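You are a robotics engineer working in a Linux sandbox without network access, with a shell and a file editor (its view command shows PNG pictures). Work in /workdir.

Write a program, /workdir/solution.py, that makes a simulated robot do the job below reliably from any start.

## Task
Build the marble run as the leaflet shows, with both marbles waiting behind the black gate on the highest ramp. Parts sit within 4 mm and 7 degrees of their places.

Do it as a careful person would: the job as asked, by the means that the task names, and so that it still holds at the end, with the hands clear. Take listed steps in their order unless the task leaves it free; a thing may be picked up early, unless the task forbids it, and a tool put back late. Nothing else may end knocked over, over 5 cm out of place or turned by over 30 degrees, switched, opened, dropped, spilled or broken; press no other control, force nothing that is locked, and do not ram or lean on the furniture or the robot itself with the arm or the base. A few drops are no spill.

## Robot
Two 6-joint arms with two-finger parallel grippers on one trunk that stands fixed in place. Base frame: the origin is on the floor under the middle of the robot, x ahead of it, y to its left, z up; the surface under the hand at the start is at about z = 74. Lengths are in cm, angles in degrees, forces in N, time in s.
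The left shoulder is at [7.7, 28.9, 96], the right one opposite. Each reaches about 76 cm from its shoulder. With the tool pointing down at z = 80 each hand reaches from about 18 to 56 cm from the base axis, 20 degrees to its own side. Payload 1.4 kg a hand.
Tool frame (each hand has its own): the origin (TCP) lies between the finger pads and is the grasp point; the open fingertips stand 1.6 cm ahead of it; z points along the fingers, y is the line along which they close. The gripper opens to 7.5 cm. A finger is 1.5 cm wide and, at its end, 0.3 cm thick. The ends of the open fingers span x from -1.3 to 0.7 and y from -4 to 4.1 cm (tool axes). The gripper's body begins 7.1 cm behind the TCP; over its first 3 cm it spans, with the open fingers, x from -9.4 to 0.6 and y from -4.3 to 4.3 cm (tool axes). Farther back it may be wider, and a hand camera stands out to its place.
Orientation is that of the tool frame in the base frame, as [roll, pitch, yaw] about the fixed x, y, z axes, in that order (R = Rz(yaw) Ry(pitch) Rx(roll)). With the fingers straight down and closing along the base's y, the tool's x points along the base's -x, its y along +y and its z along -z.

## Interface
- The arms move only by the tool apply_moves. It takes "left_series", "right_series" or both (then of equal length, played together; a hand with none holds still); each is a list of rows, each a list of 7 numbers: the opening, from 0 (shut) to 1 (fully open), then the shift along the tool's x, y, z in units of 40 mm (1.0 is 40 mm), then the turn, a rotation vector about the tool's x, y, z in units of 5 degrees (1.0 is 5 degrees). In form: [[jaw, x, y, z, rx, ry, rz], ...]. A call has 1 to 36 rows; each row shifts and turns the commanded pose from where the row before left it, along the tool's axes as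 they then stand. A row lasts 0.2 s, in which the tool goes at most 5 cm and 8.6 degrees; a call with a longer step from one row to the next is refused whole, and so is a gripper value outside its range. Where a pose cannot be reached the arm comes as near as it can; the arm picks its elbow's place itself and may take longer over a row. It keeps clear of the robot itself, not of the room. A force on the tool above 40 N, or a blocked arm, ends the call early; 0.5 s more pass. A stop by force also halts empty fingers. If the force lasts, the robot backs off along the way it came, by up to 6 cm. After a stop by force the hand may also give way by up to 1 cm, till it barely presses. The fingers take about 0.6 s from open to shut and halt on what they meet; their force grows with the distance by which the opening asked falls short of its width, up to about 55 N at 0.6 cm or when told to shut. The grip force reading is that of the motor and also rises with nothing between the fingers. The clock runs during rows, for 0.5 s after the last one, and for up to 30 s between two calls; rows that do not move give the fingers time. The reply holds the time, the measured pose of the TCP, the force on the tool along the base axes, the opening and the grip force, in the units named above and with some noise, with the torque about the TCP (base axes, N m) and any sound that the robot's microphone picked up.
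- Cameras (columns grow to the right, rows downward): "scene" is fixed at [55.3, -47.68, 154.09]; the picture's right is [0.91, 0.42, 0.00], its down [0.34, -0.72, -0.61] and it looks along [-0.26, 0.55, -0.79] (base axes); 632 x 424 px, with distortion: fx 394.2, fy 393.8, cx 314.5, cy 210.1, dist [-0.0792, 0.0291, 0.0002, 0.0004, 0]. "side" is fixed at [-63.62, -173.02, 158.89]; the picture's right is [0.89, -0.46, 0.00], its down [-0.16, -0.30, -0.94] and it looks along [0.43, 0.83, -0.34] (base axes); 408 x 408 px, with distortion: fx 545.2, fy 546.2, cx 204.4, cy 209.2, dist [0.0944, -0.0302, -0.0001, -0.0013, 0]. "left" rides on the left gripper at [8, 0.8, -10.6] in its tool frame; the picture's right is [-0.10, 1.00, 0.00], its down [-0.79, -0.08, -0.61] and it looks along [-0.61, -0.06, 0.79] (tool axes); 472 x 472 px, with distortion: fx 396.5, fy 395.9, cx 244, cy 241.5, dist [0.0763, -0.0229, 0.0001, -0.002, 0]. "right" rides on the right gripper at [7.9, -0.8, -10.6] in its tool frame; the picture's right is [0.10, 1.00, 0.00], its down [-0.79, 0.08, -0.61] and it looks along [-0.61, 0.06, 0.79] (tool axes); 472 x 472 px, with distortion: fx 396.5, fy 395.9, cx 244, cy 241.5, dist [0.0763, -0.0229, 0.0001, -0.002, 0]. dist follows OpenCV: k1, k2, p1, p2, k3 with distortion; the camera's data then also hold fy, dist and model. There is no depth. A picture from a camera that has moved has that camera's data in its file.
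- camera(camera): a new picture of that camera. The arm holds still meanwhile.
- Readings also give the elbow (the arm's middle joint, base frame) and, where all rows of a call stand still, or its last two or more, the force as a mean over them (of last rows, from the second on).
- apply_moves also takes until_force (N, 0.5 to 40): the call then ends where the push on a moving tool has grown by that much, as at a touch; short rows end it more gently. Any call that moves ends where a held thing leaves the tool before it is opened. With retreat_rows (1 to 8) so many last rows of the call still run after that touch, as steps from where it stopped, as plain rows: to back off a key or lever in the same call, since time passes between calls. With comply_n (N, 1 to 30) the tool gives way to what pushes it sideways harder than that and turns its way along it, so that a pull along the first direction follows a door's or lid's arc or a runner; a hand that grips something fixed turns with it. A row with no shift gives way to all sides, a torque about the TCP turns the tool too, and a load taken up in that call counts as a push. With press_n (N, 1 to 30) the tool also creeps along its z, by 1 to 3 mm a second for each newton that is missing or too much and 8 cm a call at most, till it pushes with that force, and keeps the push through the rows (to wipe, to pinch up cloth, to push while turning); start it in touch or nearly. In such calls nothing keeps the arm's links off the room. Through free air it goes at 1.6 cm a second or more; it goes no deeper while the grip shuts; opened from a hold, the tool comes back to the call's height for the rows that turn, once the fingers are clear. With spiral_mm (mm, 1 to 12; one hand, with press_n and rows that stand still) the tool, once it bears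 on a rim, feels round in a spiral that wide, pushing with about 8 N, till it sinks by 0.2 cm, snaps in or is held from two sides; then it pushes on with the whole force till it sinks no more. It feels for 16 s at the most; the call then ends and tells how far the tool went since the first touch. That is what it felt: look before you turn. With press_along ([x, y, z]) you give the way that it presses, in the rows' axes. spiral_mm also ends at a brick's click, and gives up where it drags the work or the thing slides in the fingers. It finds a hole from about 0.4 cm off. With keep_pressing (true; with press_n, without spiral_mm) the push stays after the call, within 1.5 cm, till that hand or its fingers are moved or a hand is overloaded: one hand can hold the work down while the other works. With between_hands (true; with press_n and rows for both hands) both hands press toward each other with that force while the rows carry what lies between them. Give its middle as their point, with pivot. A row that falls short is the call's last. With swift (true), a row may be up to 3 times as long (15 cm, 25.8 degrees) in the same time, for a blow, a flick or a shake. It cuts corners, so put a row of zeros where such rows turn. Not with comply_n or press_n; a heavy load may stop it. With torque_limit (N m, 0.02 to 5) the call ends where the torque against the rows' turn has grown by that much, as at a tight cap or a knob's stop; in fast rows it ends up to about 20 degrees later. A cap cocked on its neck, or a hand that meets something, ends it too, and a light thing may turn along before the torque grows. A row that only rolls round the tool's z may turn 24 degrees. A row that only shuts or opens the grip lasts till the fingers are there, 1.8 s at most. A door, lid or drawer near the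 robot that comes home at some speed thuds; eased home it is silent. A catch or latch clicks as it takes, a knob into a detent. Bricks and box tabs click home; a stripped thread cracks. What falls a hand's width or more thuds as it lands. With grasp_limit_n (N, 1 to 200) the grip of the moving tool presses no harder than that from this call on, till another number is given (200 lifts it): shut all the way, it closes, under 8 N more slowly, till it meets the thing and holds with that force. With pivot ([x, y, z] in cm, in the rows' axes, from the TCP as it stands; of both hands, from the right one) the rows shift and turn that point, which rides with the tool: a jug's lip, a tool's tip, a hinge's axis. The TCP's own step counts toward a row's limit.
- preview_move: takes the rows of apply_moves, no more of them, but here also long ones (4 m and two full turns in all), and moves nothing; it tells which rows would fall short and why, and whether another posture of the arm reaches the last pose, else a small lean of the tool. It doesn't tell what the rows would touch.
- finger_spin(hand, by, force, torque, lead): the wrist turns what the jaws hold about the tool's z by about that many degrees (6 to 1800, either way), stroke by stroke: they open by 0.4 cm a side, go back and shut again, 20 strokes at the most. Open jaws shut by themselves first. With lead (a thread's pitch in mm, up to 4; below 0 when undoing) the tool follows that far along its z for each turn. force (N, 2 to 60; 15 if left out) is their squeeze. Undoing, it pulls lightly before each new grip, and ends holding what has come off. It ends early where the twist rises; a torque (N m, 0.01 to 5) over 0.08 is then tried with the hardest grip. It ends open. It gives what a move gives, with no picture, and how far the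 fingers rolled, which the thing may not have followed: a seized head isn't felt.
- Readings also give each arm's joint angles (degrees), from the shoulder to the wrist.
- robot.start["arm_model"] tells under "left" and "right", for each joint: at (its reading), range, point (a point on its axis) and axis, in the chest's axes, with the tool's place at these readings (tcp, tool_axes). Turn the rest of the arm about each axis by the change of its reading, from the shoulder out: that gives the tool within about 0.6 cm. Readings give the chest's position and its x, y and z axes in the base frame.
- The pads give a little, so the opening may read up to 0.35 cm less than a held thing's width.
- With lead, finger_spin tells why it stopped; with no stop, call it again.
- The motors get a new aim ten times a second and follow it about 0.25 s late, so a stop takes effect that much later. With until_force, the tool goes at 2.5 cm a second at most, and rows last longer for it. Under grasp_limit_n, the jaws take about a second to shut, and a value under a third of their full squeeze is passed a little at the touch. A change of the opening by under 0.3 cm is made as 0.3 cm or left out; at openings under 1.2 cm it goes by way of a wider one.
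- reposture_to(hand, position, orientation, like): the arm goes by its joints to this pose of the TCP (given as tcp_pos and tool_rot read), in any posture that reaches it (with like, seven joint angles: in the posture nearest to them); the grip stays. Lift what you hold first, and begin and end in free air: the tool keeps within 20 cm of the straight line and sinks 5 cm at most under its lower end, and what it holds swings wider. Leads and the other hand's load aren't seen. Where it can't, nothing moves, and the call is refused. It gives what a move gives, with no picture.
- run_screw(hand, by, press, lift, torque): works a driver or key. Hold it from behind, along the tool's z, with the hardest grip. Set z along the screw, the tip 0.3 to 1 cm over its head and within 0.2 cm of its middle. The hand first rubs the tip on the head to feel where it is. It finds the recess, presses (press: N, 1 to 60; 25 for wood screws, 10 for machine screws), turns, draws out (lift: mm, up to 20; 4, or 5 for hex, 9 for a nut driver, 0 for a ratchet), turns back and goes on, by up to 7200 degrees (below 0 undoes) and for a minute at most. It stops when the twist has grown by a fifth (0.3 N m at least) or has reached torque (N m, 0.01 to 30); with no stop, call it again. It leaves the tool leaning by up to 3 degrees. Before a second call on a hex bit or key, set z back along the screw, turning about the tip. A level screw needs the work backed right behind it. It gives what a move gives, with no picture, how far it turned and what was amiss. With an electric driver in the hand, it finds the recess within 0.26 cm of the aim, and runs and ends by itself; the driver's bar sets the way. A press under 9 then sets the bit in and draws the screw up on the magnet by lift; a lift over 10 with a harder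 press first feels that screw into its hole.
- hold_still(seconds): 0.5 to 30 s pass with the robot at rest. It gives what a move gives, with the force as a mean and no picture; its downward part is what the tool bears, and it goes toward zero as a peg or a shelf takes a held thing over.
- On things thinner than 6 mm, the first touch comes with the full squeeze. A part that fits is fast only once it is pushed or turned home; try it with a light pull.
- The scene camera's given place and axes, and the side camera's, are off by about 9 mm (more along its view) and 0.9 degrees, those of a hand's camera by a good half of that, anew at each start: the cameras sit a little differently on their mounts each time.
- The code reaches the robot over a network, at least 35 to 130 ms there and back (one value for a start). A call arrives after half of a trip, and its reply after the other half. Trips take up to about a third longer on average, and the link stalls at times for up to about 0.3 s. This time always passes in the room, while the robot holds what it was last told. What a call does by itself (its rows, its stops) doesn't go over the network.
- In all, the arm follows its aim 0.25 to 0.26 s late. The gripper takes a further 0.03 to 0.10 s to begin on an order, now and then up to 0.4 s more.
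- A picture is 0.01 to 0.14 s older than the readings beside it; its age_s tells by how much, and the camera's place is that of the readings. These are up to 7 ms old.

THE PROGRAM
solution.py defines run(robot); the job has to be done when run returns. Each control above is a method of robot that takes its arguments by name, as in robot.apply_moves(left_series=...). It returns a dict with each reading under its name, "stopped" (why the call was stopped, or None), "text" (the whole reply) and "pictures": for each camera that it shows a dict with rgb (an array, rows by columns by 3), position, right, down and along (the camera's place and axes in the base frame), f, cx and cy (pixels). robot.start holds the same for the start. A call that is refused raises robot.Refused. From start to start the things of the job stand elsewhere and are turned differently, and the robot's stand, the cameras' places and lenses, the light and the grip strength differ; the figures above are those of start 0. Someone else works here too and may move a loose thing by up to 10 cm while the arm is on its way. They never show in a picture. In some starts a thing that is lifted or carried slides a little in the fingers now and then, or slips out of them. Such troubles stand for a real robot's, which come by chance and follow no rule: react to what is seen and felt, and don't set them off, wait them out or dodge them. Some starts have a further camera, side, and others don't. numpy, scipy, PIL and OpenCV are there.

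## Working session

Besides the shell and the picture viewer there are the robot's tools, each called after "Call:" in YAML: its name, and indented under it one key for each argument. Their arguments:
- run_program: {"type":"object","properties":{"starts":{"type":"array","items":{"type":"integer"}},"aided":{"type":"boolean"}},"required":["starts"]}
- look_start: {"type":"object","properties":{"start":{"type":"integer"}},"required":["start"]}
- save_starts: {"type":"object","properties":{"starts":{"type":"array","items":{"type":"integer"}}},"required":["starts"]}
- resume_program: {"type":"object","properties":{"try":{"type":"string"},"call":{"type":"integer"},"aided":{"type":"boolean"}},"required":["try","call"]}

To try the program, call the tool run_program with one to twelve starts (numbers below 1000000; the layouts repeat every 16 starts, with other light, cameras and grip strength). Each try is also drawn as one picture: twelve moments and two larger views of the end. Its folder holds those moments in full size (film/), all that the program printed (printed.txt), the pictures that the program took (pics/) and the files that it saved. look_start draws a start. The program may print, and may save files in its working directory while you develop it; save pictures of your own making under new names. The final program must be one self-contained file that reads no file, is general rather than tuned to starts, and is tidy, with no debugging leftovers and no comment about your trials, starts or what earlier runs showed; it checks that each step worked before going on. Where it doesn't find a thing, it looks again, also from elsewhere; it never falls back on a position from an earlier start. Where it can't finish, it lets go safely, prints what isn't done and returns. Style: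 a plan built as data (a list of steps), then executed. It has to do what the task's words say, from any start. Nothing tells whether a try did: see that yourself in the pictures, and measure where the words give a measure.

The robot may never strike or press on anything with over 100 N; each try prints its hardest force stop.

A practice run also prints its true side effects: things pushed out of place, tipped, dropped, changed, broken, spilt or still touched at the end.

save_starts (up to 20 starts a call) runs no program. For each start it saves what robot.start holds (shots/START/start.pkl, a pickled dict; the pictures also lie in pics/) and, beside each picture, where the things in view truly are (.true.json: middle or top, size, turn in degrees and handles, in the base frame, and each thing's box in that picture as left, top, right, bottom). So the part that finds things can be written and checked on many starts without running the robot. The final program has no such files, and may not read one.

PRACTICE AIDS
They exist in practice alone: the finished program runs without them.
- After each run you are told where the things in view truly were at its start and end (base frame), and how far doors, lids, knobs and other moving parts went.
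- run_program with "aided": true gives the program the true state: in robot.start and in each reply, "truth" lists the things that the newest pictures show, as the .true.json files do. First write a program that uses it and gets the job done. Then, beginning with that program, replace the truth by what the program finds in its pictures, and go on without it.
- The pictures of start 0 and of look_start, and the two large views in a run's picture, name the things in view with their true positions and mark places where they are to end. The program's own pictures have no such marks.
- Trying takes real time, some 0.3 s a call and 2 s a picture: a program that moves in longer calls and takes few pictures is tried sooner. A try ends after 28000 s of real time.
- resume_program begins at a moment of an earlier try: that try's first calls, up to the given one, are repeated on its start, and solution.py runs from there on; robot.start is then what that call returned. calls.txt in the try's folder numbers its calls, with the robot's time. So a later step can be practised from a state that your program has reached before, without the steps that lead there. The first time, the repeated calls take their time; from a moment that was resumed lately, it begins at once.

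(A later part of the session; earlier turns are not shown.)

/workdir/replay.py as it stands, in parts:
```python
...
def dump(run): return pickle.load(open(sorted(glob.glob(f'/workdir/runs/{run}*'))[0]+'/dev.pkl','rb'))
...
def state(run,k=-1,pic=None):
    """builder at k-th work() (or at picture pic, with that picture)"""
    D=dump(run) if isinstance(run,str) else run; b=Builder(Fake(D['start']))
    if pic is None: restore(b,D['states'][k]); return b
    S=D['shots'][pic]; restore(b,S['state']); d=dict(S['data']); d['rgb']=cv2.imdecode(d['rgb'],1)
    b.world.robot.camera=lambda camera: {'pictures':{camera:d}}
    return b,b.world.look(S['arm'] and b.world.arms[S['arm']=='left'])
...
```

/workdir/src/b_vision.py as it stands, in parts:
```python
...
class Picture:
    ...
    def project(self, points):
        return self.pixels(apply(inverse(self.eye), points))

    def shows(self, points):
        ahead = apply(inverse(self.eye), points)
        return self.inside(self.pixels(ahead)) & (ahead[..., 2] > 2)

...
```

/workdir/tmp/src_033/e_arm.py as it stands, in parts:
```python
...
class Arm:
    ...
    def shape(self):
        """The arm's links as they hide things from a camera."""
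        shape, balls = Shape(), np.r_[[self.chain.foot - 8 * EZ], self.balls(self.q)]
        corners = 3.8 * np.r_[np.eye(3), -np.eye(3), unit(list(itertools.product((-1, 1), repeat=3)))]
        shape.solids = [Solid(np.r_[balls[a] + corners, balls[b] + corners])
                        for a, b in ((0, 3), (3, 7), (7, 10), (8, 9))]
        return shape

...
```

```bash
cd /workdir; cat devtail.py; ./lg 048_start146 | grep -B4 -A12 "DROPPED ramp" | cut -c1-200
```

```text
# ======================= dev wrapper (not in the final program)
import pickle, time, traceback
np.set_printoptions(precision=2, suppress=True, linewidth=200)
DEV = dict(fits=[], calls=0, pics=0, truth=[], log=[], t=0)
def note(*a):
    DEV['log'].append(f"[{DEV['calls']}c {DEV['pics']}p {time.process_time():.0f}s] " + ' '.join(str(x) for x in a))
class Spy:
    def __init__(s, robot): s._r = robot; s.start = robot.start; s.Refused = robot.Refused
    def __getattr__(s, n):
        f = getattr(s._r, n)
        def g(**k):
            r = f(**k); DEV['calls'] += 1; DEV['t'] = r.get('t', DEV['t'])
            if n == 'camera': DEV['pics'] += 1; DEV['data'] = r['pictures'][k['camera']]
            else: DEV['reply'] = r
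            if r.get('truth'): DEV['truth'] = r['truth']
            if n != 'preview_move' and (r.get('stopped') or 'out of reach' in r.get('text', '')): note('STOP', n, r.get('stopped'), r['text'].split('\nt:')[0][:300].replace('\n', ' | '))
            return r
        return g
def spy(cls, name, after=None, before=None):
    f = getattr(cls, name)
    def g(self, *a, **k):
        if before: before(self, *a, **k)
        r = f(self, *a, **k)
        if after: after(self, r, *a, **k)
        return r
    setattr(cls, name, g)
def _look(w, p, arm=None):
    p.n = DEV['pics']; DEV['world'] = w
    d = dict(DEV['data']); d['rgb'] = cv2.imencode('.png', np.asarray(d['rgb']), [cv2.IMWRITE_PNG_COMPRESSION, 1])[1]
    DEV.setdefault('shots', {})[p.n] = dict(data=d, arm=arm and arm.name, eye=p.eye, truth=DEV['truth'], call=DEV['calls'], fits=[], state=snapshot(DEV['builder']),
        arms=[dict(name=a.name, q=a.q, width=a.width, pose=a.pose, mount=a.mount, errors=a.errors) for a in w.arms],
        things=[(t.name, t.pose, t.carrier and t.carrier.name, t.doubt) for t in w.things])
spy(World, 'look', _look)
def _refit(w, fit, p, *fr, **k):
    if hasattr(p, 'n'):
        DEV['shots'][p.n]['fits'].append(dict(names=[t.name for t in fit.poses], starts=[t.pose for t in fit.poses], poses=list(fit.poses.values()), known=[t in w.things for t in fit.poses],
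            match=fit.match, count=fit.count, share=fit.share, x=fit.x, sd=np.sqrt(np.diag(fit.cover)), spread=fit.spread,
            px=np.concatenate([o.pixels for o in fit.outlines]).astype(np.float32), hits=np.concatenate(getattr(fit, 'hits', [[]])).astype(np.float16)))
spy(World, 'refit', _refit)
spy(Arm, 'calibrate', lambda a, r, s, b, d: note('calib', a.name, len(s), round(r[1], 1), r[0][:2, 3], *( [a.errors] if len(s) >= 5 else [])))
spy(Arm, 'resync', None, lambda a: note('resync', a.name))
spy(World, 'forget', None, lambda w, t: note('forget', t.name, t.centre))
def snapshot(b):
    w = b.world; T = w.things
    ref = lambda c: None if c is None else c.name if c in w.arms else T.index(c)
    return dict(call=DEV['calls'], pic=DEV['pics'], checked=set(b.checked), woods={a and a.name: v for a, v in w.woods.items()}, built={k: T.index(t) for k, t in b.built.items() if t in T},
        things=[dict({k: v for k, v in vars(t).items() if k != 'kind'}, carrier=ref(t.carrier)) for t in T],
        arms=[{k: (tuple(v) if k == 'grasp' and v else np.copy(v) if isinstance(v, np.ndarray) else v) for k, v in vars(a).items() if k not in ('robot', 'chain')} for a in w.arms])
def _snap(b, *a):
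    DEV['builder'] = b; DEV.setdefault('states', []).append(snapshot(b))
spy(Builder, 'work', None, _snap)
spy(Builder, 'survey', None, _snap)
exec(EXTRA)
_run = run
def run(robot):
    try:
        _run(Spy(robot))
    except Exception:
        note(traceback.format_exc()); print(traceback.format_exc()[-700:])
    w = DEV.get('world'); _snap(DEV['builder']); DEV.setdefault('start', dict(robot.start))
    if w: DEV['end'] = [(t.name, t.pose, t.carrier and t.carrier.name, t.doubt) for t in w.things]
    note('end, robot time', DEV['t']); print(DEV['log'][-1])
    open('log.txt', 'w').write('\n'.join(DEV['log']) + '\n')
    pickle.dump({k: DEV.get(k) for k in ('shots', 'end', 'truth', 'states', 'start', 'sends', 'exp')}, open('dev.pkl', 'wb'))
[227c 75p 74s] held by left .69/326 [. -.01 .01 -.21 . .08]
[227c 75p 74s] WORK ramp on the green post
[227c 75p 75s] route ramp [39.58 29.2 82.82] ['put left .9 [.2 -. 3.8] [-.2 . -1.]']
[229c 75p 75s] grip left 6.24 6.23
[229c 75p 75s] DROPPED ramp [41.69 26.98 86.11]
[229c 75p 75s] resync left
[230c 75p 75s] TROUBLE the held thing left the tool
[231c 75p 75s] grip left 0 .0
[231c 75p 75s] forget ramp [41.69 27.03 86.07]
[231c 75p 75s] WORK ramp on the green post
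[233c 76p 119s] route ramp [46.34 29.27 78.2] None
[233c 76p 120s] route ramp [52.29 28.53 78.45] ['take left 1.1 [-4.5 . 4.4] [-.3 . -.9]', 'put left .7 [-4.5 . 4.4] [-.3 . -.9]']
[235c 77p 120s] loose ramp [52.42 28.66 78.47] .87/181 [.35 .24 -.11 .25 .35 1.04]
[238c 78p 121s] loose ramp [52.46 28.48 78.5] .84/194 [. -.02 -.03 .6 -.1 -.04]
[240c 78p 121s] grip left 0 3.74
[242c 79p 121s] held by left .77/212 [.01 -. .02 .22 .28 .27]
[242c 79p 121s] WORK ramp on the green post
```

```bash
cd /workdir && ./lg 048_start144 | grep -v "lined up\|pressed\|entered\|CHECK\|held by\|resync\|grip " | cut -c1-190 | sed -n 1,150p
```

```text
[40c 15p 29s] WORK cup
[44c 16p 33s] route cup [32.91 -21.8 76.31] ['take right 1.3 [.2 . 2.3] [. . -1.]', 'put right 1.1 [.2 . 2.3] [. . -1.]']
[46c 17p 34s] loose cup [33.02 -21.79 76.25] .76/163 [.12 .01 -.06 .31 .36 -.]
[48c 18p 34s] loose cup [32.95 -21.71 76.24] .77/163 [.02 -.02 .05 .32 .39 -.]
[52c 19p 34s] WORK cup
[52c 19p 35s] route cup [32.8 -21.76 80.62] ['put right 1.1 [.1 . 2.3] [-. -. -1.]']
[54c 19p 35s] DROPPED cup [32.9 -21.71 83.68]
[55c 19p 35s] TROUBLE the held thing left the tool
[56c 19p 35s] forget cup [32.92 -21.71 83.68]
[56c 19p 35s] WORK cup
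[58c 20p 37s] route cup [32.74 -22.01 76.32] ['take right 1.6 [.2 . 2.3] [. . -1.]', 'put right 1.1 [.2 . 2.3] [. . -1.]']
[60c 21p 37s] loose cup [32.87 -21.8 76.24] .76/163 [.01 .01 -.03 .4 .26 -.]
[62c 22p 38s] loose cup [32.85 -21.81 76.24] .78/163 [-. .01 -.02 .4 .35 -.]
[66c 23p 38s] WORK cup
[66c 23p 38s] route cup [32.79 -21.84 80.68] ['put right 1.1 [.2 . 2.3] [. -. -1.]']
[81c 28p 40s] WORK blue post
[81c 28p 41s] route blue post [36.66 -29.36 77.99] ['take right 1.1 [.2 . 2.2] [. . -1.]', 'put right .1 [.2 . 2.2] [. . -1.]']
[84c 29p 42s] loose blue post [36.86 -29.52 78.08] .79/139 [.21 -.16 .08 -.26 .14 -1.19]
[86c 30p 43s] loose blue post [36.86 -29.5 78.] .82/121 [.02 -.03 -.04 -.29 .21 -.23]
[91c 31p 47s] WORK blue post
[91c 31p 48s] route blue post [36.89 -29.39 82.27] ['put right .1 [.2 -. 2.3] [. . -1.]']
[93c 31p 48s] DROPPED blue post [39.36 -28.73 91.44]
[94c 31p 48s] TROUBLE the held thing left the tool
[95c 31p 48s] forget blue post [39.37 -28.78 91.43]
[95c 31p 48s] WORK blue post
[97c 32p 53s] route blue post [42.98 -31.88 76.78] None
[97c 32p 53s] route blue post [42.98 -31.88 76.78] None
[129c 32p 54s] route blue post [42.98 -31.88 76.78] None
[129c 32p 54s] forget blue post [42.98 -31.88 76.78]
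[129c 32p 54s] TROUBLE no direct way to bring a blue post to its place
[129c 32p 54s] WORK blue post
[150c 41p 98s] route blue post [44.7 -34. 75.66] None
[150c 41p 99s] route blue post [44.7 -34. 75.66] None
[188c 41p 100s] route blue post [44.7 -34. 75.66] None
[188c 41p 100s] forget blue post [44.7 -34. 75.66]
[188c 41p 100s] TROUBLE no direct way to bring a blue post to its place
[188c 41p 100s] WORK blue post
[210c 50p 147s] route blue post [45.59 -35.18 75.] None
[210c 50p 183s] route blue post [45.59 -35.18 75.] ['take right 3.5 [-.6 . 1.6] [1. . -.2]', 'pass left 4.3 [-.6 -. -1.4] [1. . .]', 'pass right 3.6 [.2 . 2.2] [. . -1.]', 'put right .1 [.2 
[213c 51p 183s] forget blue post [45.59 -35.18 75.]
[213c 51p 184s] TROUBLE the blue post is not where it was
[213c 51p 184s] WORK blue post
[262c 70p 261s] route blue post [41.66 -30.36 77.8] ['take right 2.0 [-.6 . 1.9] [.8 . -.6]', 'put right 1.9 [-.6 . 1.9] [.8 . -.6]']
[265c 71p 262s] forget blue post [41.65 -30.37 77.72]
[265c 71p 264s] TROUBLE the blue post is not where it was
[268c 72p 267s] WORK blue post
[349c 104p 404s] TROUBLE no direct way to bring a blue post to its place
[349c 104p 404s] WORK blue post
[354c 106p 409s] route blue post [43.25 -31.89 76.84] None
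[354c 106p 410s] route blue post [43.25 -31.89 76.84] None
[386c 106p 410s] route blue post [43.25 -31.89 76.84] None
[386c 106p 410s] forget blue post [43.25 -31.89 76.84]
[386c 106p 410s] TROUBLE no direct way to bring a blue post to its place
[386c 106p 410s] WORK blue post
[407c 115p 429s] route blue post [44.23 -32.92 76.53] ['take right 3.5 [.2 -. -2.2] [-.5 . .9]', 'pass left 4.3 [.3 . 2.1] [-.3 . -.9]', 'put left .6 [.3 . 2.1] [-.3 . -.9]']
[411c 116p 429s] loose blue post [42.24 -31.58 77.38] .59/92 [-. .01 -.03 -.02 -.04 -.2]
[411c 116p 429s] TROUBLE the way to the blue post is not as planned
[411c 116p 429s] WORK blue post
[411c 116p 430s] route blue post [42.22 -31.58 77.1] None
[411c 116p 430s] route blue post [42.22 -31.58 77.1] None
[443c 116p 430s] route blue post [42.22 -31.58 77.1] None
[443c 116p 431s] forget blue post [42.22 -31.58 77.1]
[443c 116p 431s] TROUBLE no direct way to bring a blue post to its place
[443c 116p 431s] WORK blue post
[465c 125p 451s] route blue post [44.34 -32.98 76.56] None
[465c 125p 451s] route blue post [44.34 -32.98 76.56] ['take right 4.7 [.2 -. -2.2] [-.5 . .9]', 'pass left 4.3 [-.3 . 2.1] [.3 . -.9]', 'put left .6 [-.3 . 2.1] [.3 . -.9]']
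[469c 126p 452s] loose blue post [43.2 -32.01 76.91] .87/138 [-. -. . -. -.02 -.02]
[469c 126p 452s] TROUBLE the way to the blue post is not as planned
[469c 126p 452s] WORK blue post
[469c 126p 452s] route blue post [43.2 -32.01 76.91] None
[469c 126p 466s] route blue post [43.2 -32.01 76.91] ['take right 4.0 [.6 . 1.4] [-1. . -.]', 'pass left 4.0 [-.6 -. -1.4] [1. . .]', 'pass right 3.6 [.2 . 2.2] [. . -1.]', 'put right .1 [.2
[472c 127p 466s] loose blue post [43.04 -31.87 76.95] .87/139 [-.02 .02 -.16 .17 .05 .27]
[474c 128p 466s] loose blue post [43.04 -31.89 76.94] .87/139 [. . -.02 .02 .08 -.08]
[482c 129p 469s] WORK blue post
[482c 129p 481s] route blue post [42.73 -31.81 81.5] ['pass left 4.0 [.6 -. -1.4] [-1. . .]', 'pass right 3.6 [.2 . 2.2] [. . -1.]', 'put right .1 [.2 . 2.2] [. . -1.]']
[497c 133p 481s] WORK blue post
[497c 133p 482s] route blue post [30.01 -4.61 101.48] ['pass right 3.6 [.2 . 2.2] [. . -1.]', 'put right .1 [.2 . 2.2] [. . -1.]']
[513c 137p 482s] WORK blue post
[513c 137p 483s] route blue post [31.47 -5.67 103.98] ['put right .1 [. -. 2.2] [. -. -1.]']
[531c 144p 484s] WORK ramp on the blue post
[531c 144p 484s] route ramp [36.65 27.74 78.5] ['take left .4 [-5.1 . 4.5] [.2 . -1.]', 'put left .9 [-5.1 . 4.5] [.2 . -1.]']
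[536c 145p 485s] loose ramp [36.65 27.59 78.46] .80/414 [-.37 -.1 .19 .59 .13 -.18]
[539c 146p 485s] loose ramp [36.68 27.67 78.46] .77/408 [-.38 -.09 .21 .6 .27 -.16]
[546c 147p 485s] WORK ramp on the blue post
[546c 147p 485s] route ramp [36.45 27.6 82.85] ['put left .8 [-5.1 . 4.5] [.2 -. -1.]']
[561c 152p 487s] WORK green post
[561c 152p 487s] route green post [40.62 -21.64 79.81] ['take right 1.6 [.4 . 3.8] [-.5 . -.9]', 'put right 1.0 [.4 . 3.8] [-.5 . -.9]']
[564c 153p 487s] loose green post [40.78 -21.55 79.62] .84/149 [. -.07 .1 .26 .61 -1.41]
[566c 154p 488s] loose green post [40.82 -21.72 79.64] .85/118 [.02 -.03 .12 .37 -.1 .04]
[570c 155p 491s] WORK green post
[570c 155p 491s] route green post [40.69 -21.69 84.27] ['put right 1.0 [.2 -. 3.7] [-.5 . -.9]']
[589c 162p 493s] WORK ramp on the green post
[589c 162p 493s] route ramp [30.69 25.48 78.75] ['take left .1 [-5. . 4.5] [. . -1.]', 'put left .5 [-5. . 4.5] [. . -1.]']
[592c 163p 493s] loose ramp [30.59 25.46 78.41] .80/417 [-.4 -.07 .25 .64 .32 -.24]
[594c 164p 494s] loose ramp [30.63 25.44 78.46] .78/412 [-.41 -.08 .28 .42 .52 -.18]
[599c 165p 494s] WORK ramp on the green post
[599c 165p 494s] route ramp [30.64 25.43 83.05] ['put left .4 [-5. . 4.5] [. . -1.]']
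[601c 165p 494s] DROPPED ramp [36.48 16.92 88.66]
[602c 165p 494s] TROUBLE the held thing left the tool
[603c 165p 494s] forget ramp [36.48 16.97 88.66]
[603c 165p 494s] WORK ramp on the green post
[697c 201p 1167s] route ramp [44.78 25.36 78.27] ['take left .3 [-.3 . 3.8] [.2 . -1.]', 'put left .8 [-.3 . 3.8] [.2 . -1.]']
[699c 202p 1167s] loose ramp [44.75 25.13 78.24] .76/291 [.01 -.08 .01 .12 .01 .32]
[701c 203p 1167s] loose ramp [44.75 25.2 78.28] .72/295 [. . -. .25 .07 -.04]
[706c 204p 1168s] WORK ramp on the green post
[706c 204p 1168s] route ramp [44.49 25.16 82.36] ['put left .9 [-.3 . 4.] [.2 -. -1.]']
[725c 211p 1171s] WORK yellow post
[725c 211p 1171s] route yellow post [46.32 -29.48 81.55] ['take right .3 [-.3 . 5.7] [.3 . -.9]', 'put right 1.3 [-.3 . 5.7] [.3 . -.9]']
[729c 212p 1172s] loose yellow post [46.42 -29.39 81.54] .91/188 [-.05 -.01 -.03 -.06 .23 -.96]
[731c 213p 1172s] loose yellow post [46.39 -29.35 81.65] .86/208 [-.04 -. .04 .01 -.64 -.59]
[736c 214p 1175s] WORK yellow post
[736c 214p 1176s] route yellow post [46.32 -29.36 85.7] ['put right 1.5 [-.3 -. 5.9] [.4 . -.9]']
[738c 214p 1176s] DROPPED yellow post [47.96 -29.33 95.6]
[739c 214p 1176s] TROUBLE the held thing left the tool
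[740c 214p 1176s] forget yellow post [47.96 -29.32 95.57]
[740c 214p 1176s] WORK yellow post
[742c 215p 1185s] route yellow post [44.24 -29.32 76.13] ['take right 2.7 [.6 -. -5.] [-1. . .]', 'pass left 3.7 [-.3 . 5.7] [.3 . -.9]', 'put left .6 [-.3 . 5.7] [.3 . -.9]']
[744c 216p 1185s] loose yellow post [43.98 -29.45 77.11] .91/108 [-.25 -.12 .98 -.45 -.3 -.]
[750c 217p 1185s] loose yellow post [43.82 -29.39 77.4] .88/111 [-.24 .01 .04 -.19 -.31 .01]
[754c 218p 1188s] WORK yellow post
[754c 218p 1190s] route yellow post [43.79 -29.35 81.91] ['pass left 3.7 [-.3 . 5.7] [.3 . -.9]', 'put left .6 [-.3 . 5.7] [.3 . -.9]']
[768c 222p 1191s] WORK yellow post
[768c 222p 1191s] route yellow post [33.06 -5.14 102.95] ['put left .6 [-.3 -. 5.7] [.3 . -.9]']
[787c 229p 1193s] WORK ramp on the yellow post
[794c 232p 1229s] route ramp [24.28 23.3 78.53] ['take right 2.1 [-1.2 . 3.9] [-.5 . -.9]', 'put right 1.8 [-1.2 . 3.9] [-.5 . -.9]']
[799c 233p 1229s] loose ramp [24.62 23.34 78.76] .81/284 [. -. . .38 .16 .]
[801c 234p 1229s] loose ramp [24.55 23.31 78.75] .79/320 [-. . -. .53 -.01 .]
[805c 235p 1230s] WORK ramp on the yellow post
[805c 235p 1230s] route ramp [24.51 23.29 83.06] ['put right 1.9 [-1.2 -. 4.1] [-.5 -. -.9]']
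[839c 249p 1235s] WORK red post
[839c 249p 1236s] route red post [46.59 -21.89 83.2] ['take right .2 [-.3 . 4.3] [.3 . -1.]', 'put right 1.8 [-.3 . 4.3] [.3 . -1.]']
[841c 250p 1236s] loose red post [46.57 -21.93 83.35] .88/263 [.08 -.05 -. -.13 .02 -1.06]
[844c 251p 1236s] loose red post [46.64 -21.93 83.33] .90/264 [.05 -.05 . -.04 .16 -.38]
[849c 252p 1240s] WORK red post
[849c 252p 1241s] route red post [46.62 -21.95 87.57] ['put right 1.9 [-.2 . 4.2] [.3 -. -1.]']
[851c 252p 1241s] DROPPED red post [48.57 -17.47 89.95]
[852c 252p 1241s] TROUBLE the held thing left the tool
[853c 252p 1241s] forget red post [48.59 -17.49 89.98]
[853c 252p 1241s] WORK red post
[855c 253p 1247s] route red post [54.49 -10.79 75.07] None
[855c 253p 1248s] route red post [54.49 -10.79 75.07] ['take right 3.0 [-.6 . 7.2] [.9 . -.5]', 'put right 3.3 [-.6 . 7.2] [.9 . -.5]']
[858c 254p 1248s] loose red post [54.57 -11.05 74.64] .91/158 [.08 -.26 -.43 -.29 .21 -.15]
[860c 255p 1248s] loose red post [54.59 -11.04 74.53] .94/143 [.02 .01 -.11 -.04 .31 -.1]
[860c 255p 1248s] TROUBLE the way to the red post is not as planned
[860c 255p 1248s] WORK red post
[860c 255p 1248s] route red post [54.59 -11.04 75.01] None
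[860c 255p 1250s] route red post [54.59 -11.04 75.01] ['take right 4.1 [-.6 . 7.2] [.9 . -.5]', 'put right 3.3 [-.6 . 7.2] [.9 . -.5]']
[862c 256p 1250s] loose red post [54.6 -11.03 74.65] .91/155 [. .01 -.36 -.23 .38 .12]
[864c 257p 1250s] loose red post [54.54 -10.95 74.48] .96/143 [-.06 .08 -.18 .03 .47 -.05]
[864c 257p 1250s] TROUBLE the way to the red post is not as planned
```

```bash
cd /workdir && ls -la runs/048_start14[46]/dev.pkl; ./lg 048_start146 | grep -v "lined up\|pressed\|entered\|CHECK\|held by\|resync\|grip " | cut -c1-170 | awk '/DROPPED ramp/{f=1} f' | sed -n 1,60p; python3 - <<'EOF'
from replay import *
D=dump('048_start146'); last=None
for n,S in D['shots'].items():
    if n>73:
        r=[t for t in S['truth'] if 'ramp' in str(t.get('name')) and 'board' not in str(t.get('name'))]
        s=[tuple(np.round(t['middle']).astype(int).tolist()) for t in r]
        if s!=last and n<170: print(n,S['call'],S['arm'],s)
        last=s
EOF
```

```text
-rw-r--r-- 1 agent agent 318026250 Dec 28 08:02 runs/048_start144/dev.pkl
-rw-r--r-- 1 agent agent 273868089 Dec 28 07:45 runs/048_start146/dev.pkl
[229c 75p 75s] DROPPED ramp [41.69 26.98 86.11]
[230c 75p 75s] TROUBLE the held thing left the tool
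[231c 75p 75s] forget ramp [41.69 27.03 86.07]
[231c 75p 75s] WORK ramp on the green post
[233c 76p 119s] route ramp [46.34 29.27 78.2] None
[233c 76p 120s] route ramp [52.29 28.53 78.45] ['take left 1.1 [-4.5 . 4.4] [-.3 . -.9]', 'put left .7 [-4.5 . 4.4] [-.3 . -.9]']
[235c 77p 120s] loose ramp [52.42 28.66 78.47] .87/181 [.35 .24 -.11 .25 .35 1.04]
[238c 78p 121s] loose ramp [52.46 28.48 78.5] .84/194 [. -.02 -.03 .6 -.1 -.04]
[242c 79p 121s] WORK ramp on the green post
[242c 79p 121s] route ramp [52.44 28.51 83.06] ['put left .7 [-4.4 . 4.4] [-.3 -. -.9]']
[276c 93p 127s] WORK yellow post
[276c 93p 128s] route yellow post [53.24 -28.79 81.48] ['take right .4 [-.3 . 5.7] [.3 . -.9]', 'put right .9 [-.3 . 5.7] [.3 . -.9]']
[279c 94p 128s] loose yellow post [53.57 -28.88 81.59] .87/122 [-.07 -.45 -.03 -.11 -1.41 -.9]
[281c 95p 129s] loose yellow post [53.6 -28.75 81.63] .92/138 [-.05 -.47 -.03 -.13 -1.43 -2.68]
[288c 96p 129s] WORK yellow post
[288c 96p 129s] route yellow post [53.35 -28.66 85.74] ['put right 1.0 [-.3 -. 5.9] [.4 . -.9]']
[290c 96p 130s] DROPPED yellow post [54.53 -28.67 95.64]
[291c 96p 130s] TROUBLE the held thing left the tool
[292c 96p 130s] forget yellow post [54.53 -28.64 95.51]
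[292c 96p 130s] WORK yellow post
[294c 97p 139s] route yellow post [48.28 -37.54 75.29] ['take right 1.8 [.6 -. -5.4] [-1. . .]', 'pass left 3.6 [.3 . 5.7] [-.3 . -.9]', 'put left 1.2 [.3 . 5.7] [-.3 . -
[296c 98p 139s] loose yellow post [48.24 -37.61 75.15] .90/177 [-.04 -.07 -.13 .12 -.13 .08]
[298c 99p 139s] loose yellow post [48.19 -37.69 75.19] .88/176 [-.05 -.07 .03 .08 -.08 -.15]
[302c 100p 140s] WORK yellow post
[302c 100p 141s] route yellow post [47.9 -37.57 79.3] ['pass left 3.6 [.3 . 5.7] [-.3 . -.9]', 'put left 1.2 [.3 . 5.7] [-.3 . -.9]']
[317c 104p 143s] WORK yellow post
[317c 104p 143s] route yellow post [32.8 5.2 103.66] ['put left 1.2 [.4 . 5.7] [-.3 . -.9]']
[339c 113p 147s] WORK ramp on the yellow post
[339c 113p 147s] route ramp [46.05 28.89 78.19] None
[339c 113p 148s] route ramp [41.74 27.34 78.56] None
[339c 113p 149s] route ramp [46.05 28.89 78.19] ['take left 3.2 [-1.5 . 4.1] [-.3 . -.9]', 'pass right 4.5 [-5.4 . 4.] [.9 . -.3]', 'put right 2.8 [-5.4 . 4.] [.9 . -.3]'
[342c 114p 150s] loose ramp [46.06 29.16 78.55] .75/345 [.01 .27 .36 -1.3 .88 .37]
[346c 115p 151s] loose ramp [46.07 29.17 78.6] .81/348 [.01 .01 .06 -2.78 .54 -.06]
[351c 116p 151s] WORK ramp on the yellow post
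[351c 116p 151s] route ramp [46.07 29.02 82.88] ['pass right 4.9 [-5.4 . 4.] [.9 . -.3]', 'put right 2.8 [-5.4 . 4.] [.9 . -.3]']
[367c 120p 153s] WORK ramp on the yellow post
[367c 120p 153s] route ramp [28.18 4.93 100.11] ['put right 2.8 [-5.3 . 3.8] [.9 . -.3]']
[369c 121p 154s] side views 53 ray [.45 .89 -.04] [-21. 12. 8.] [-21. 12. 8.]
[397c 134p 160s] WORK red post
[397c 134p 161s] route red post [53.46 -21.32 83.46] ['take right .2 [-.3 . 4.3] [.3 . -1.]', 'put right .8 [-.3 . 4.3] [.3 . -1.]']
[402c 135p 161s] loose red post [53.43 -21.33 83.3] .79/196 [.12 -.51 .16 -.02 1.17 -1.22]
[404c 136p 161s] loose red post [53.55 -21.28 83.34] .85/184 [.16 -.49 .13 .14 .55 -.09]
[410c 137p 162s] WORK red post
[410c 137p 162s] route red post [53.23 -21.29 87.95] ['put right .8 [-.1 -. 4.4] [.3 -. -1.]']
[412c 137p 162s] DROPPED red post [54.45 -21.08 95.65]
[413c 137p 162s] TROUBLE the held thing left the tool
[414c 137p 162s] forget red post [54.4 -21.1 95.53]
[414c 137p 162s] WORK red post
[416c 138p 175s] route red post [43.38 -12.02 75.08] None
[416c 138p 186s] route red post [43.38 -12.02 75.08] ['take left 3.2 [.5 -. -7.3] [-.9 . .3]', 'pass right 3.7 [.3 . 7.6] [-.2 . -1.]', 'put right .4 [.3 . 7.6] [-.2 . -1
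[420c 139p 187s] loose red post [43.56 -12.02 75.04] .90/301 [.18 . -.04 .47 -.33 -.06]
[423c 140p 187s] loose red post [43.51 -12. 75.09] .89/300 [-.05 .02 .05 .88 -.28 .02]
[431c 141p 187s] WORK red post
[431c 141p 190s] route red post [43.23 -12.01 78.99] ['pass right 3.7 [.3 . 7.6] [-.2 . -1.]', 'put right .4 [.3 . 7.6] [-.2 . -1.]']
[445c 145p 191s] WORK red post
[445c 145p 192s] route red post [24.5 1.67 109.42] ['put right .3 [.4 -. 7.6] [-.2 -. -1.]']
[472c 156p 199s] WORK ramp on the red post
[472c 156p 200s] route ramp [41.74 27.34 78.56] ['take left .5 [1.3 . 3.5] [.3 . -.9]', 'put left 1.2 [1.3 . 3.5] [.3 . -.9]']
[476c 157p 201s] forget ramp [41.74 27.34 78.56]
[476c 157p 205s] TROUBLE the ramp is not where it wasTraceback (most recent call last):
  File "<stdin>", line 6, in <module>
KeyError: 'middle'
```

```bash
cd /workdir && python3 - <<'EOF'
from replay import *
D=dump('048_start146'); last=None
print(D['shots'][80]['truth'][0])
for n,S in D['shots'].items():
    if n>73:
        r=[t for t in S['truth'] if 'ramp' in str(t.get('name')) and 'board' not in str(t.get('name'))]
        s=[tuple(np.round(next(v for k,v in t.items() if 'middle' in k)).astype(int).tolist()) for t in r]
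        if s!=last and n<165: print(n,S['call'],S['arm'],s)
        last=s
EOF
```

```text
{'name': 'marble run base', 'centre': [44.0, 4.0, 75.5], 'size': [20.0, 20.0, 3.0], 'yaw': 153.0, 'tilt': 0, 'foot_top_z': [74.0, 77.0]}Traceback (most recent call last):
  File "<stdin>", line 7, in <module>
StopIteration
```

View /workdir/runs/048_start144/film.png

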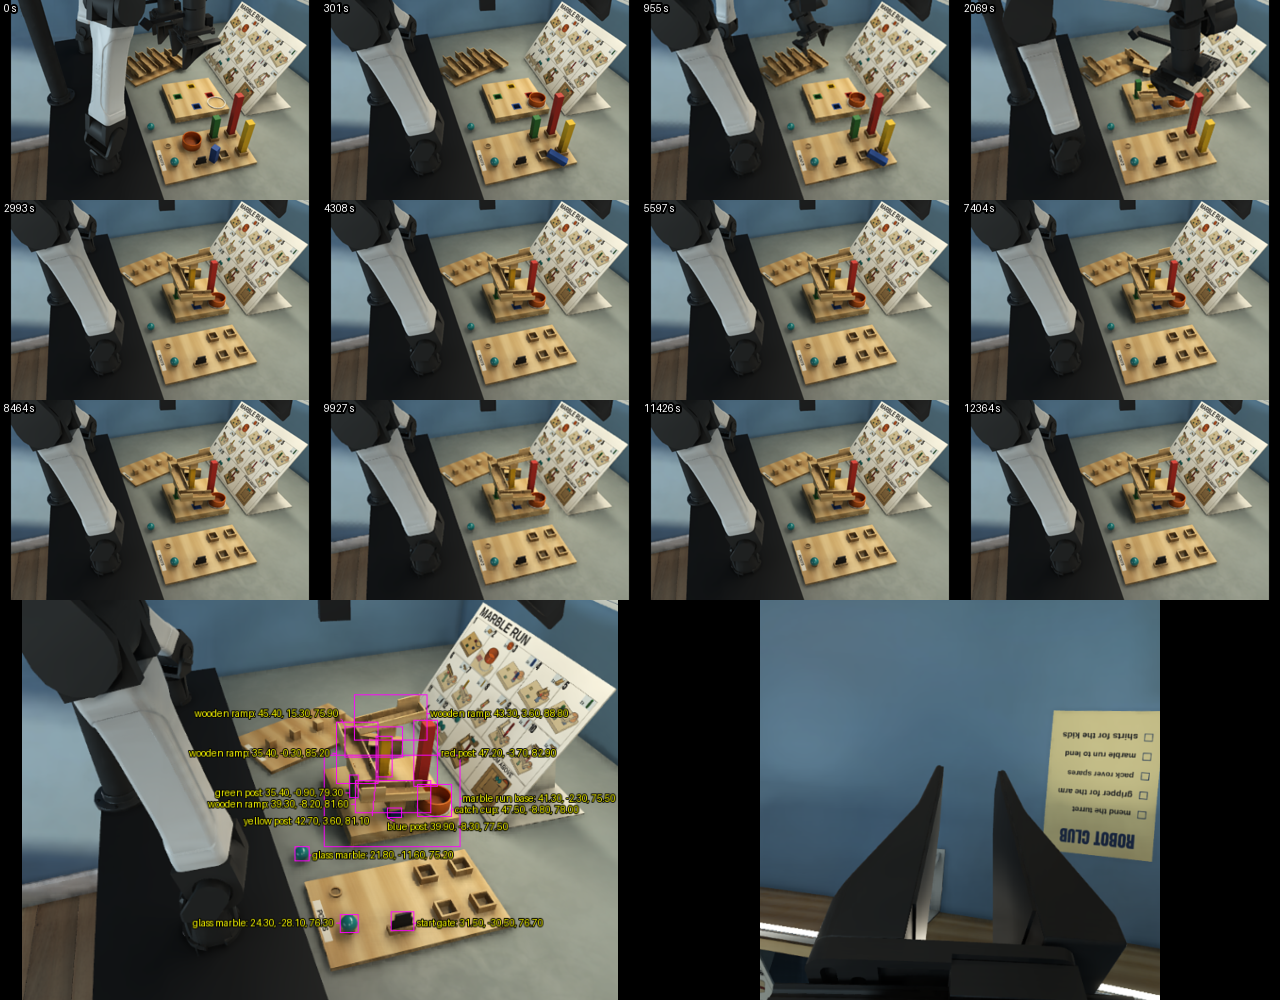

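```bash
cd /workdir && cat view.py; python3 - <<'EOF'
from replay import *
D=dump('048_start146'); last=None
for n,S in D['shots'].items():
    if n>73:
        r=[t for t in S['truth'] if t['name']=='wooden ramp']
        s=[(*np.round(t['centre']).astype(int).tolist(),t.get('tilt')) for t in r]
        if s!=last and n<165: print(n,S['call'],S['arm'],s)
        last=s
del D
D=dump('048_start144')
for n,S in D['shots'].items():
    if 165<n<202 or 229<n<233:
        b,p=state(D,pic=n); c=np.array([45.4,15.3,75.9])+(1,0.8,0)
        if p.shows(c): print(n,S['arm'],p.project(c[None])[0].round(),round(np.linalg.norm(p.eye[:3,3]-c)),[t for t in S['truth'] if t['name']=='wooden ramp' and t['centre'][2]<77.5][:1] if n<170 else '')
EOF
```

```text
"""view.py RUN cols scale n[:fitindex,..|all|none][@x0,y0,x1,y1] ...   (hand pics rotated 180; crop after rotation)"""
from dev import *
run=sorted(glob.glob(f'/workdir/runs/{sys.argv[1]}*'))[0]; D=pickle.load(open(run+'/dev.pkl','rb')); k=float(sys.argv[3]); ims=[]
for a in sys.argv[4:]:
    a,_,crop=a.partition('@'); n,_,sel=a.partition(':'); S=D['shots'][int(n)]
    im=cv2.imdecode(S['data']['rgb'],1); im=np.clip(255*(im/255)**0.8,0,255).astype(np.uint8); im=cv2.resize(im,None,fx=k,fy=k,interpolation=cv2.INTER_CUBIC); F=S['fits']
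    if sel=='none': F=[]
    elif sel and sel!='all': F=[F[int(i)] for i in sel.split(',')]
    elif not sel:
        best={}
        for f in F:
            if all(f['known']): best[(tuple(f['names']),tuple(np.round(f['poses'][0][:2,3]/4)))]=f
            elif any(t[0]==f['names'][0] and np.linalg.norm(t[1][:3,3]-f['poses'][0][:3,3])<1e-6 for t in (D['shots'].get(int(n)+1) or {'things':D['end']})['things']): best[id(f)]=f
        F=list(best.values())
    for f in F:
        for u,h in zip(f['px'],f['hits'] if len(f['hits'])==len(f['px']) else np.zeros(len(f['px']))):
            x,y=np.rint((u+.5)*k-.5).astype(int); im[y:y+1+(k>2),x:x+1+(k>2)]=(0,255,0) if h>.4 else (255,0,255)
    if S['arm']: im=im[::-1,::-1]
    if crop: x0,y0,x1,y1=(int(int(v)*k) for v in crop.split(',')); im=im[y0:y1,x0:x1]
    im=np.ascontiguousarray(im); cv2.putText(im,f"{n} {S['arm']}",(3,14),0,0.5,(255,255,0),1); ims.append(im)
    print(n,S['arm'],*[f"{'+'.join(x[:5] for x in f['names'])} {f['match']:.2f}/{f['count']}" for f in F][:14],sep='; ')
sheet(ims,int(sys.argv[2]))
74 222 left [(39, 8, 82, 0), (41, 29, 78, 0), (47, 29, 78, 0), (54, 28, 78, 0)]
75 227 left [(39, 8, 82, 0), (41, 29, 83, 1), (47, 29, 78, 0), (54, 28, 78, 0)]
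76 233 left [(39, 8, 82, 0), (43, 27, 78, 9), (47, 29, 78, 4), (54, 28, 78, 0)]
79 242 left [(39, 8, 82, 0), (43, 27, 78, 9), (47, 29, 78, 4), (54, 28, 83, 0)]
80 245 left [(39, 8, 82, 0), (43, 27, 78, 9), (47, 29, 78, 4), (48, 9, 91, 1)]
81 247 left [(39, 8, 82, 0), (43, 27, 78, 9), (47, 29, 78, 4), (48, 9, 88, 0)]
83 251 left [(39, 8, 82, 0), (43, 27, 78, 9), (47, 29, 78, 4), (48, 8, 88, 1)]
87 259 left [(39, 8, 82, 0), (43, 27, 78, 9), (47, 29, 78, 4), (48, 9, 88, 0)]
88 261 left [(39, 8, 82, 0), (43, 27, 78, 9), (47, 29, 78, 4), (48, 9, 88, 1)]
90 265 left [(39, 8, 82, 0), (43, 27, 78, 9), (47, 29, 78, 4), (48, 8, 88, 1)]
91 270 left [(39, 8, 82, 0), (43, 27, 78, 9), (47, 29, 78, 4), (48, 9, 86, 0)]
92 273 left [(39, 8, 82, 0), (43, 27, 78, 9), (47, 29, 78, 4), (48, 9, 85, 0)]
116 351 left [(39, 8, 82, 0), (44, 29, 82, 32), (47, 29, 83, 2), (48, 9, 85, 0)]
117 355 left [(39, 8, 82, 0), (33, 3, 101, 18), (29, 5, 100, 43), (48, 9, 85, 0)]
119 360 right [(39, 8, 82, 0), (33, 3, 101, 18), (29, 5, 100, 44), (48, 9, 85, 0)]
120 367 right [(39, 8, 82, 0), (-7, -31, 3, 32), (29, 5, 100, 43), (48, 9, 85, 0)]
121 369 right [(39, 8, 82, 0), (-7, -31, 3, 32), (49, 0, 94, 0), (48, 9, 85, 0)]
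124 375 right [(39, 8, 82, 0), (-7, -31, 3, 32), (49, 0, 91, 0), (48, 9, 85, 0)]
126 378 right [(39, 8, 82, 0), (-7, -31, 3, 32), (49, 0, 92, 1), (48, 9, 85, 0)]
128 383 right [(39, 8, 82, 0), (-7, -31, 3, 32), (49, 0, 90, 0), (48, 9, 85, 0)]
130 387 right [(39, 8, 82, 0), (-7, -31, 3, 32), (49, 0, 89, 1), (48, 9, 85, 0)]
132 391 right [(39, 8, 82, 0), (-7, -31, 3, 32), (49, 0, 89, 2), (48, 9, 85, 0)]
134 397 right [(39, 8, 82, 0), (-7, -31, 3, 32), (49, 0, 89, 1), (48, 9, 85, 0)]
155 469 right [(39, 8, 82, 0), (-7, -31, 3, 32), (49, 0, 89, 0), (48, 9, 85, 0)]
166 left [343. 220.] 34 [{'name': 'wooden ramp', 'centre': [45.9, 16.2, 76.5], 'size': [12.6, 3.8, 6.5], 'yaw': -36.0, 'tilt': 70, 'foot_top_z': [73.5, 79.6]}]
167 None [373. 152.] 109 [{'name': 'wooden ramp', 'centre': [45.9, 16.2, 76.5], 'size': [12.6, 3.8, 6.5], 'yaw': -36.0, 'tilt': 70, 'foot_top_z': [73.5, 79.6]}]
168 left [362. 415.] 50 [{'name': 'wooden ramp', 'centre': [45.9, 16.2, 76.5], 'size': [12.6, 3.8, 6.5], 'yaw': -36.0, 'tilt': 70, 'foot_top_z': [73.5, 79.6]}]
169 left [455. 285.] 47 [{'name': 'wooden ramp', 'centre': [45.9, 16.2, 76.5], 'size': [12.6, 3.8, 6.5], 'yaw': -36.0, 'tilt': 70, 'foot_top_z': [73.5, 79.6]}]
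171 left [ 27. 405.] 50 
175 left [129. 312.] 43 
176 left [ 99. 160.] 35 
179 left [457.  54.] 33 
190 left [228. 350.] 42 
191 left [195. 256.] 41 
194 left [442. 162.] 37 
230 None [373. 153.] 109 
232 left [270. 226.] 29 
```

```bash
cd /workdir && python3 view.py 048_start144 3 1 166:none 176:none 191:none 232 | cut -c1-200; cp tmp/m.png tmp/m1.png; python3 view.py 048_start146 2 1.3 76 114 | cut -c1-200; python3 -c "
import cv2,numpy as np
a=cv2.imread('/workdir/tmp/m1.png');b=cv2.imread('/workdir/tmp/m.png');w=max(a.shape[1],b.shape[1])
p=lambda i:np.pad(i,((0,0),(0,w-i.shape[1]),(0,0)))
cv2.imwrite('/workdir/tmp/m.png',np.r_[p(a),p(b)])"
```

```text
166; left
176; left
191; left
232; left
76; left; ramp 0.61/460; ramp 0.66/347
114; left; ramp +ramp+ramp 0.42/846; ramp 0.81/233
```

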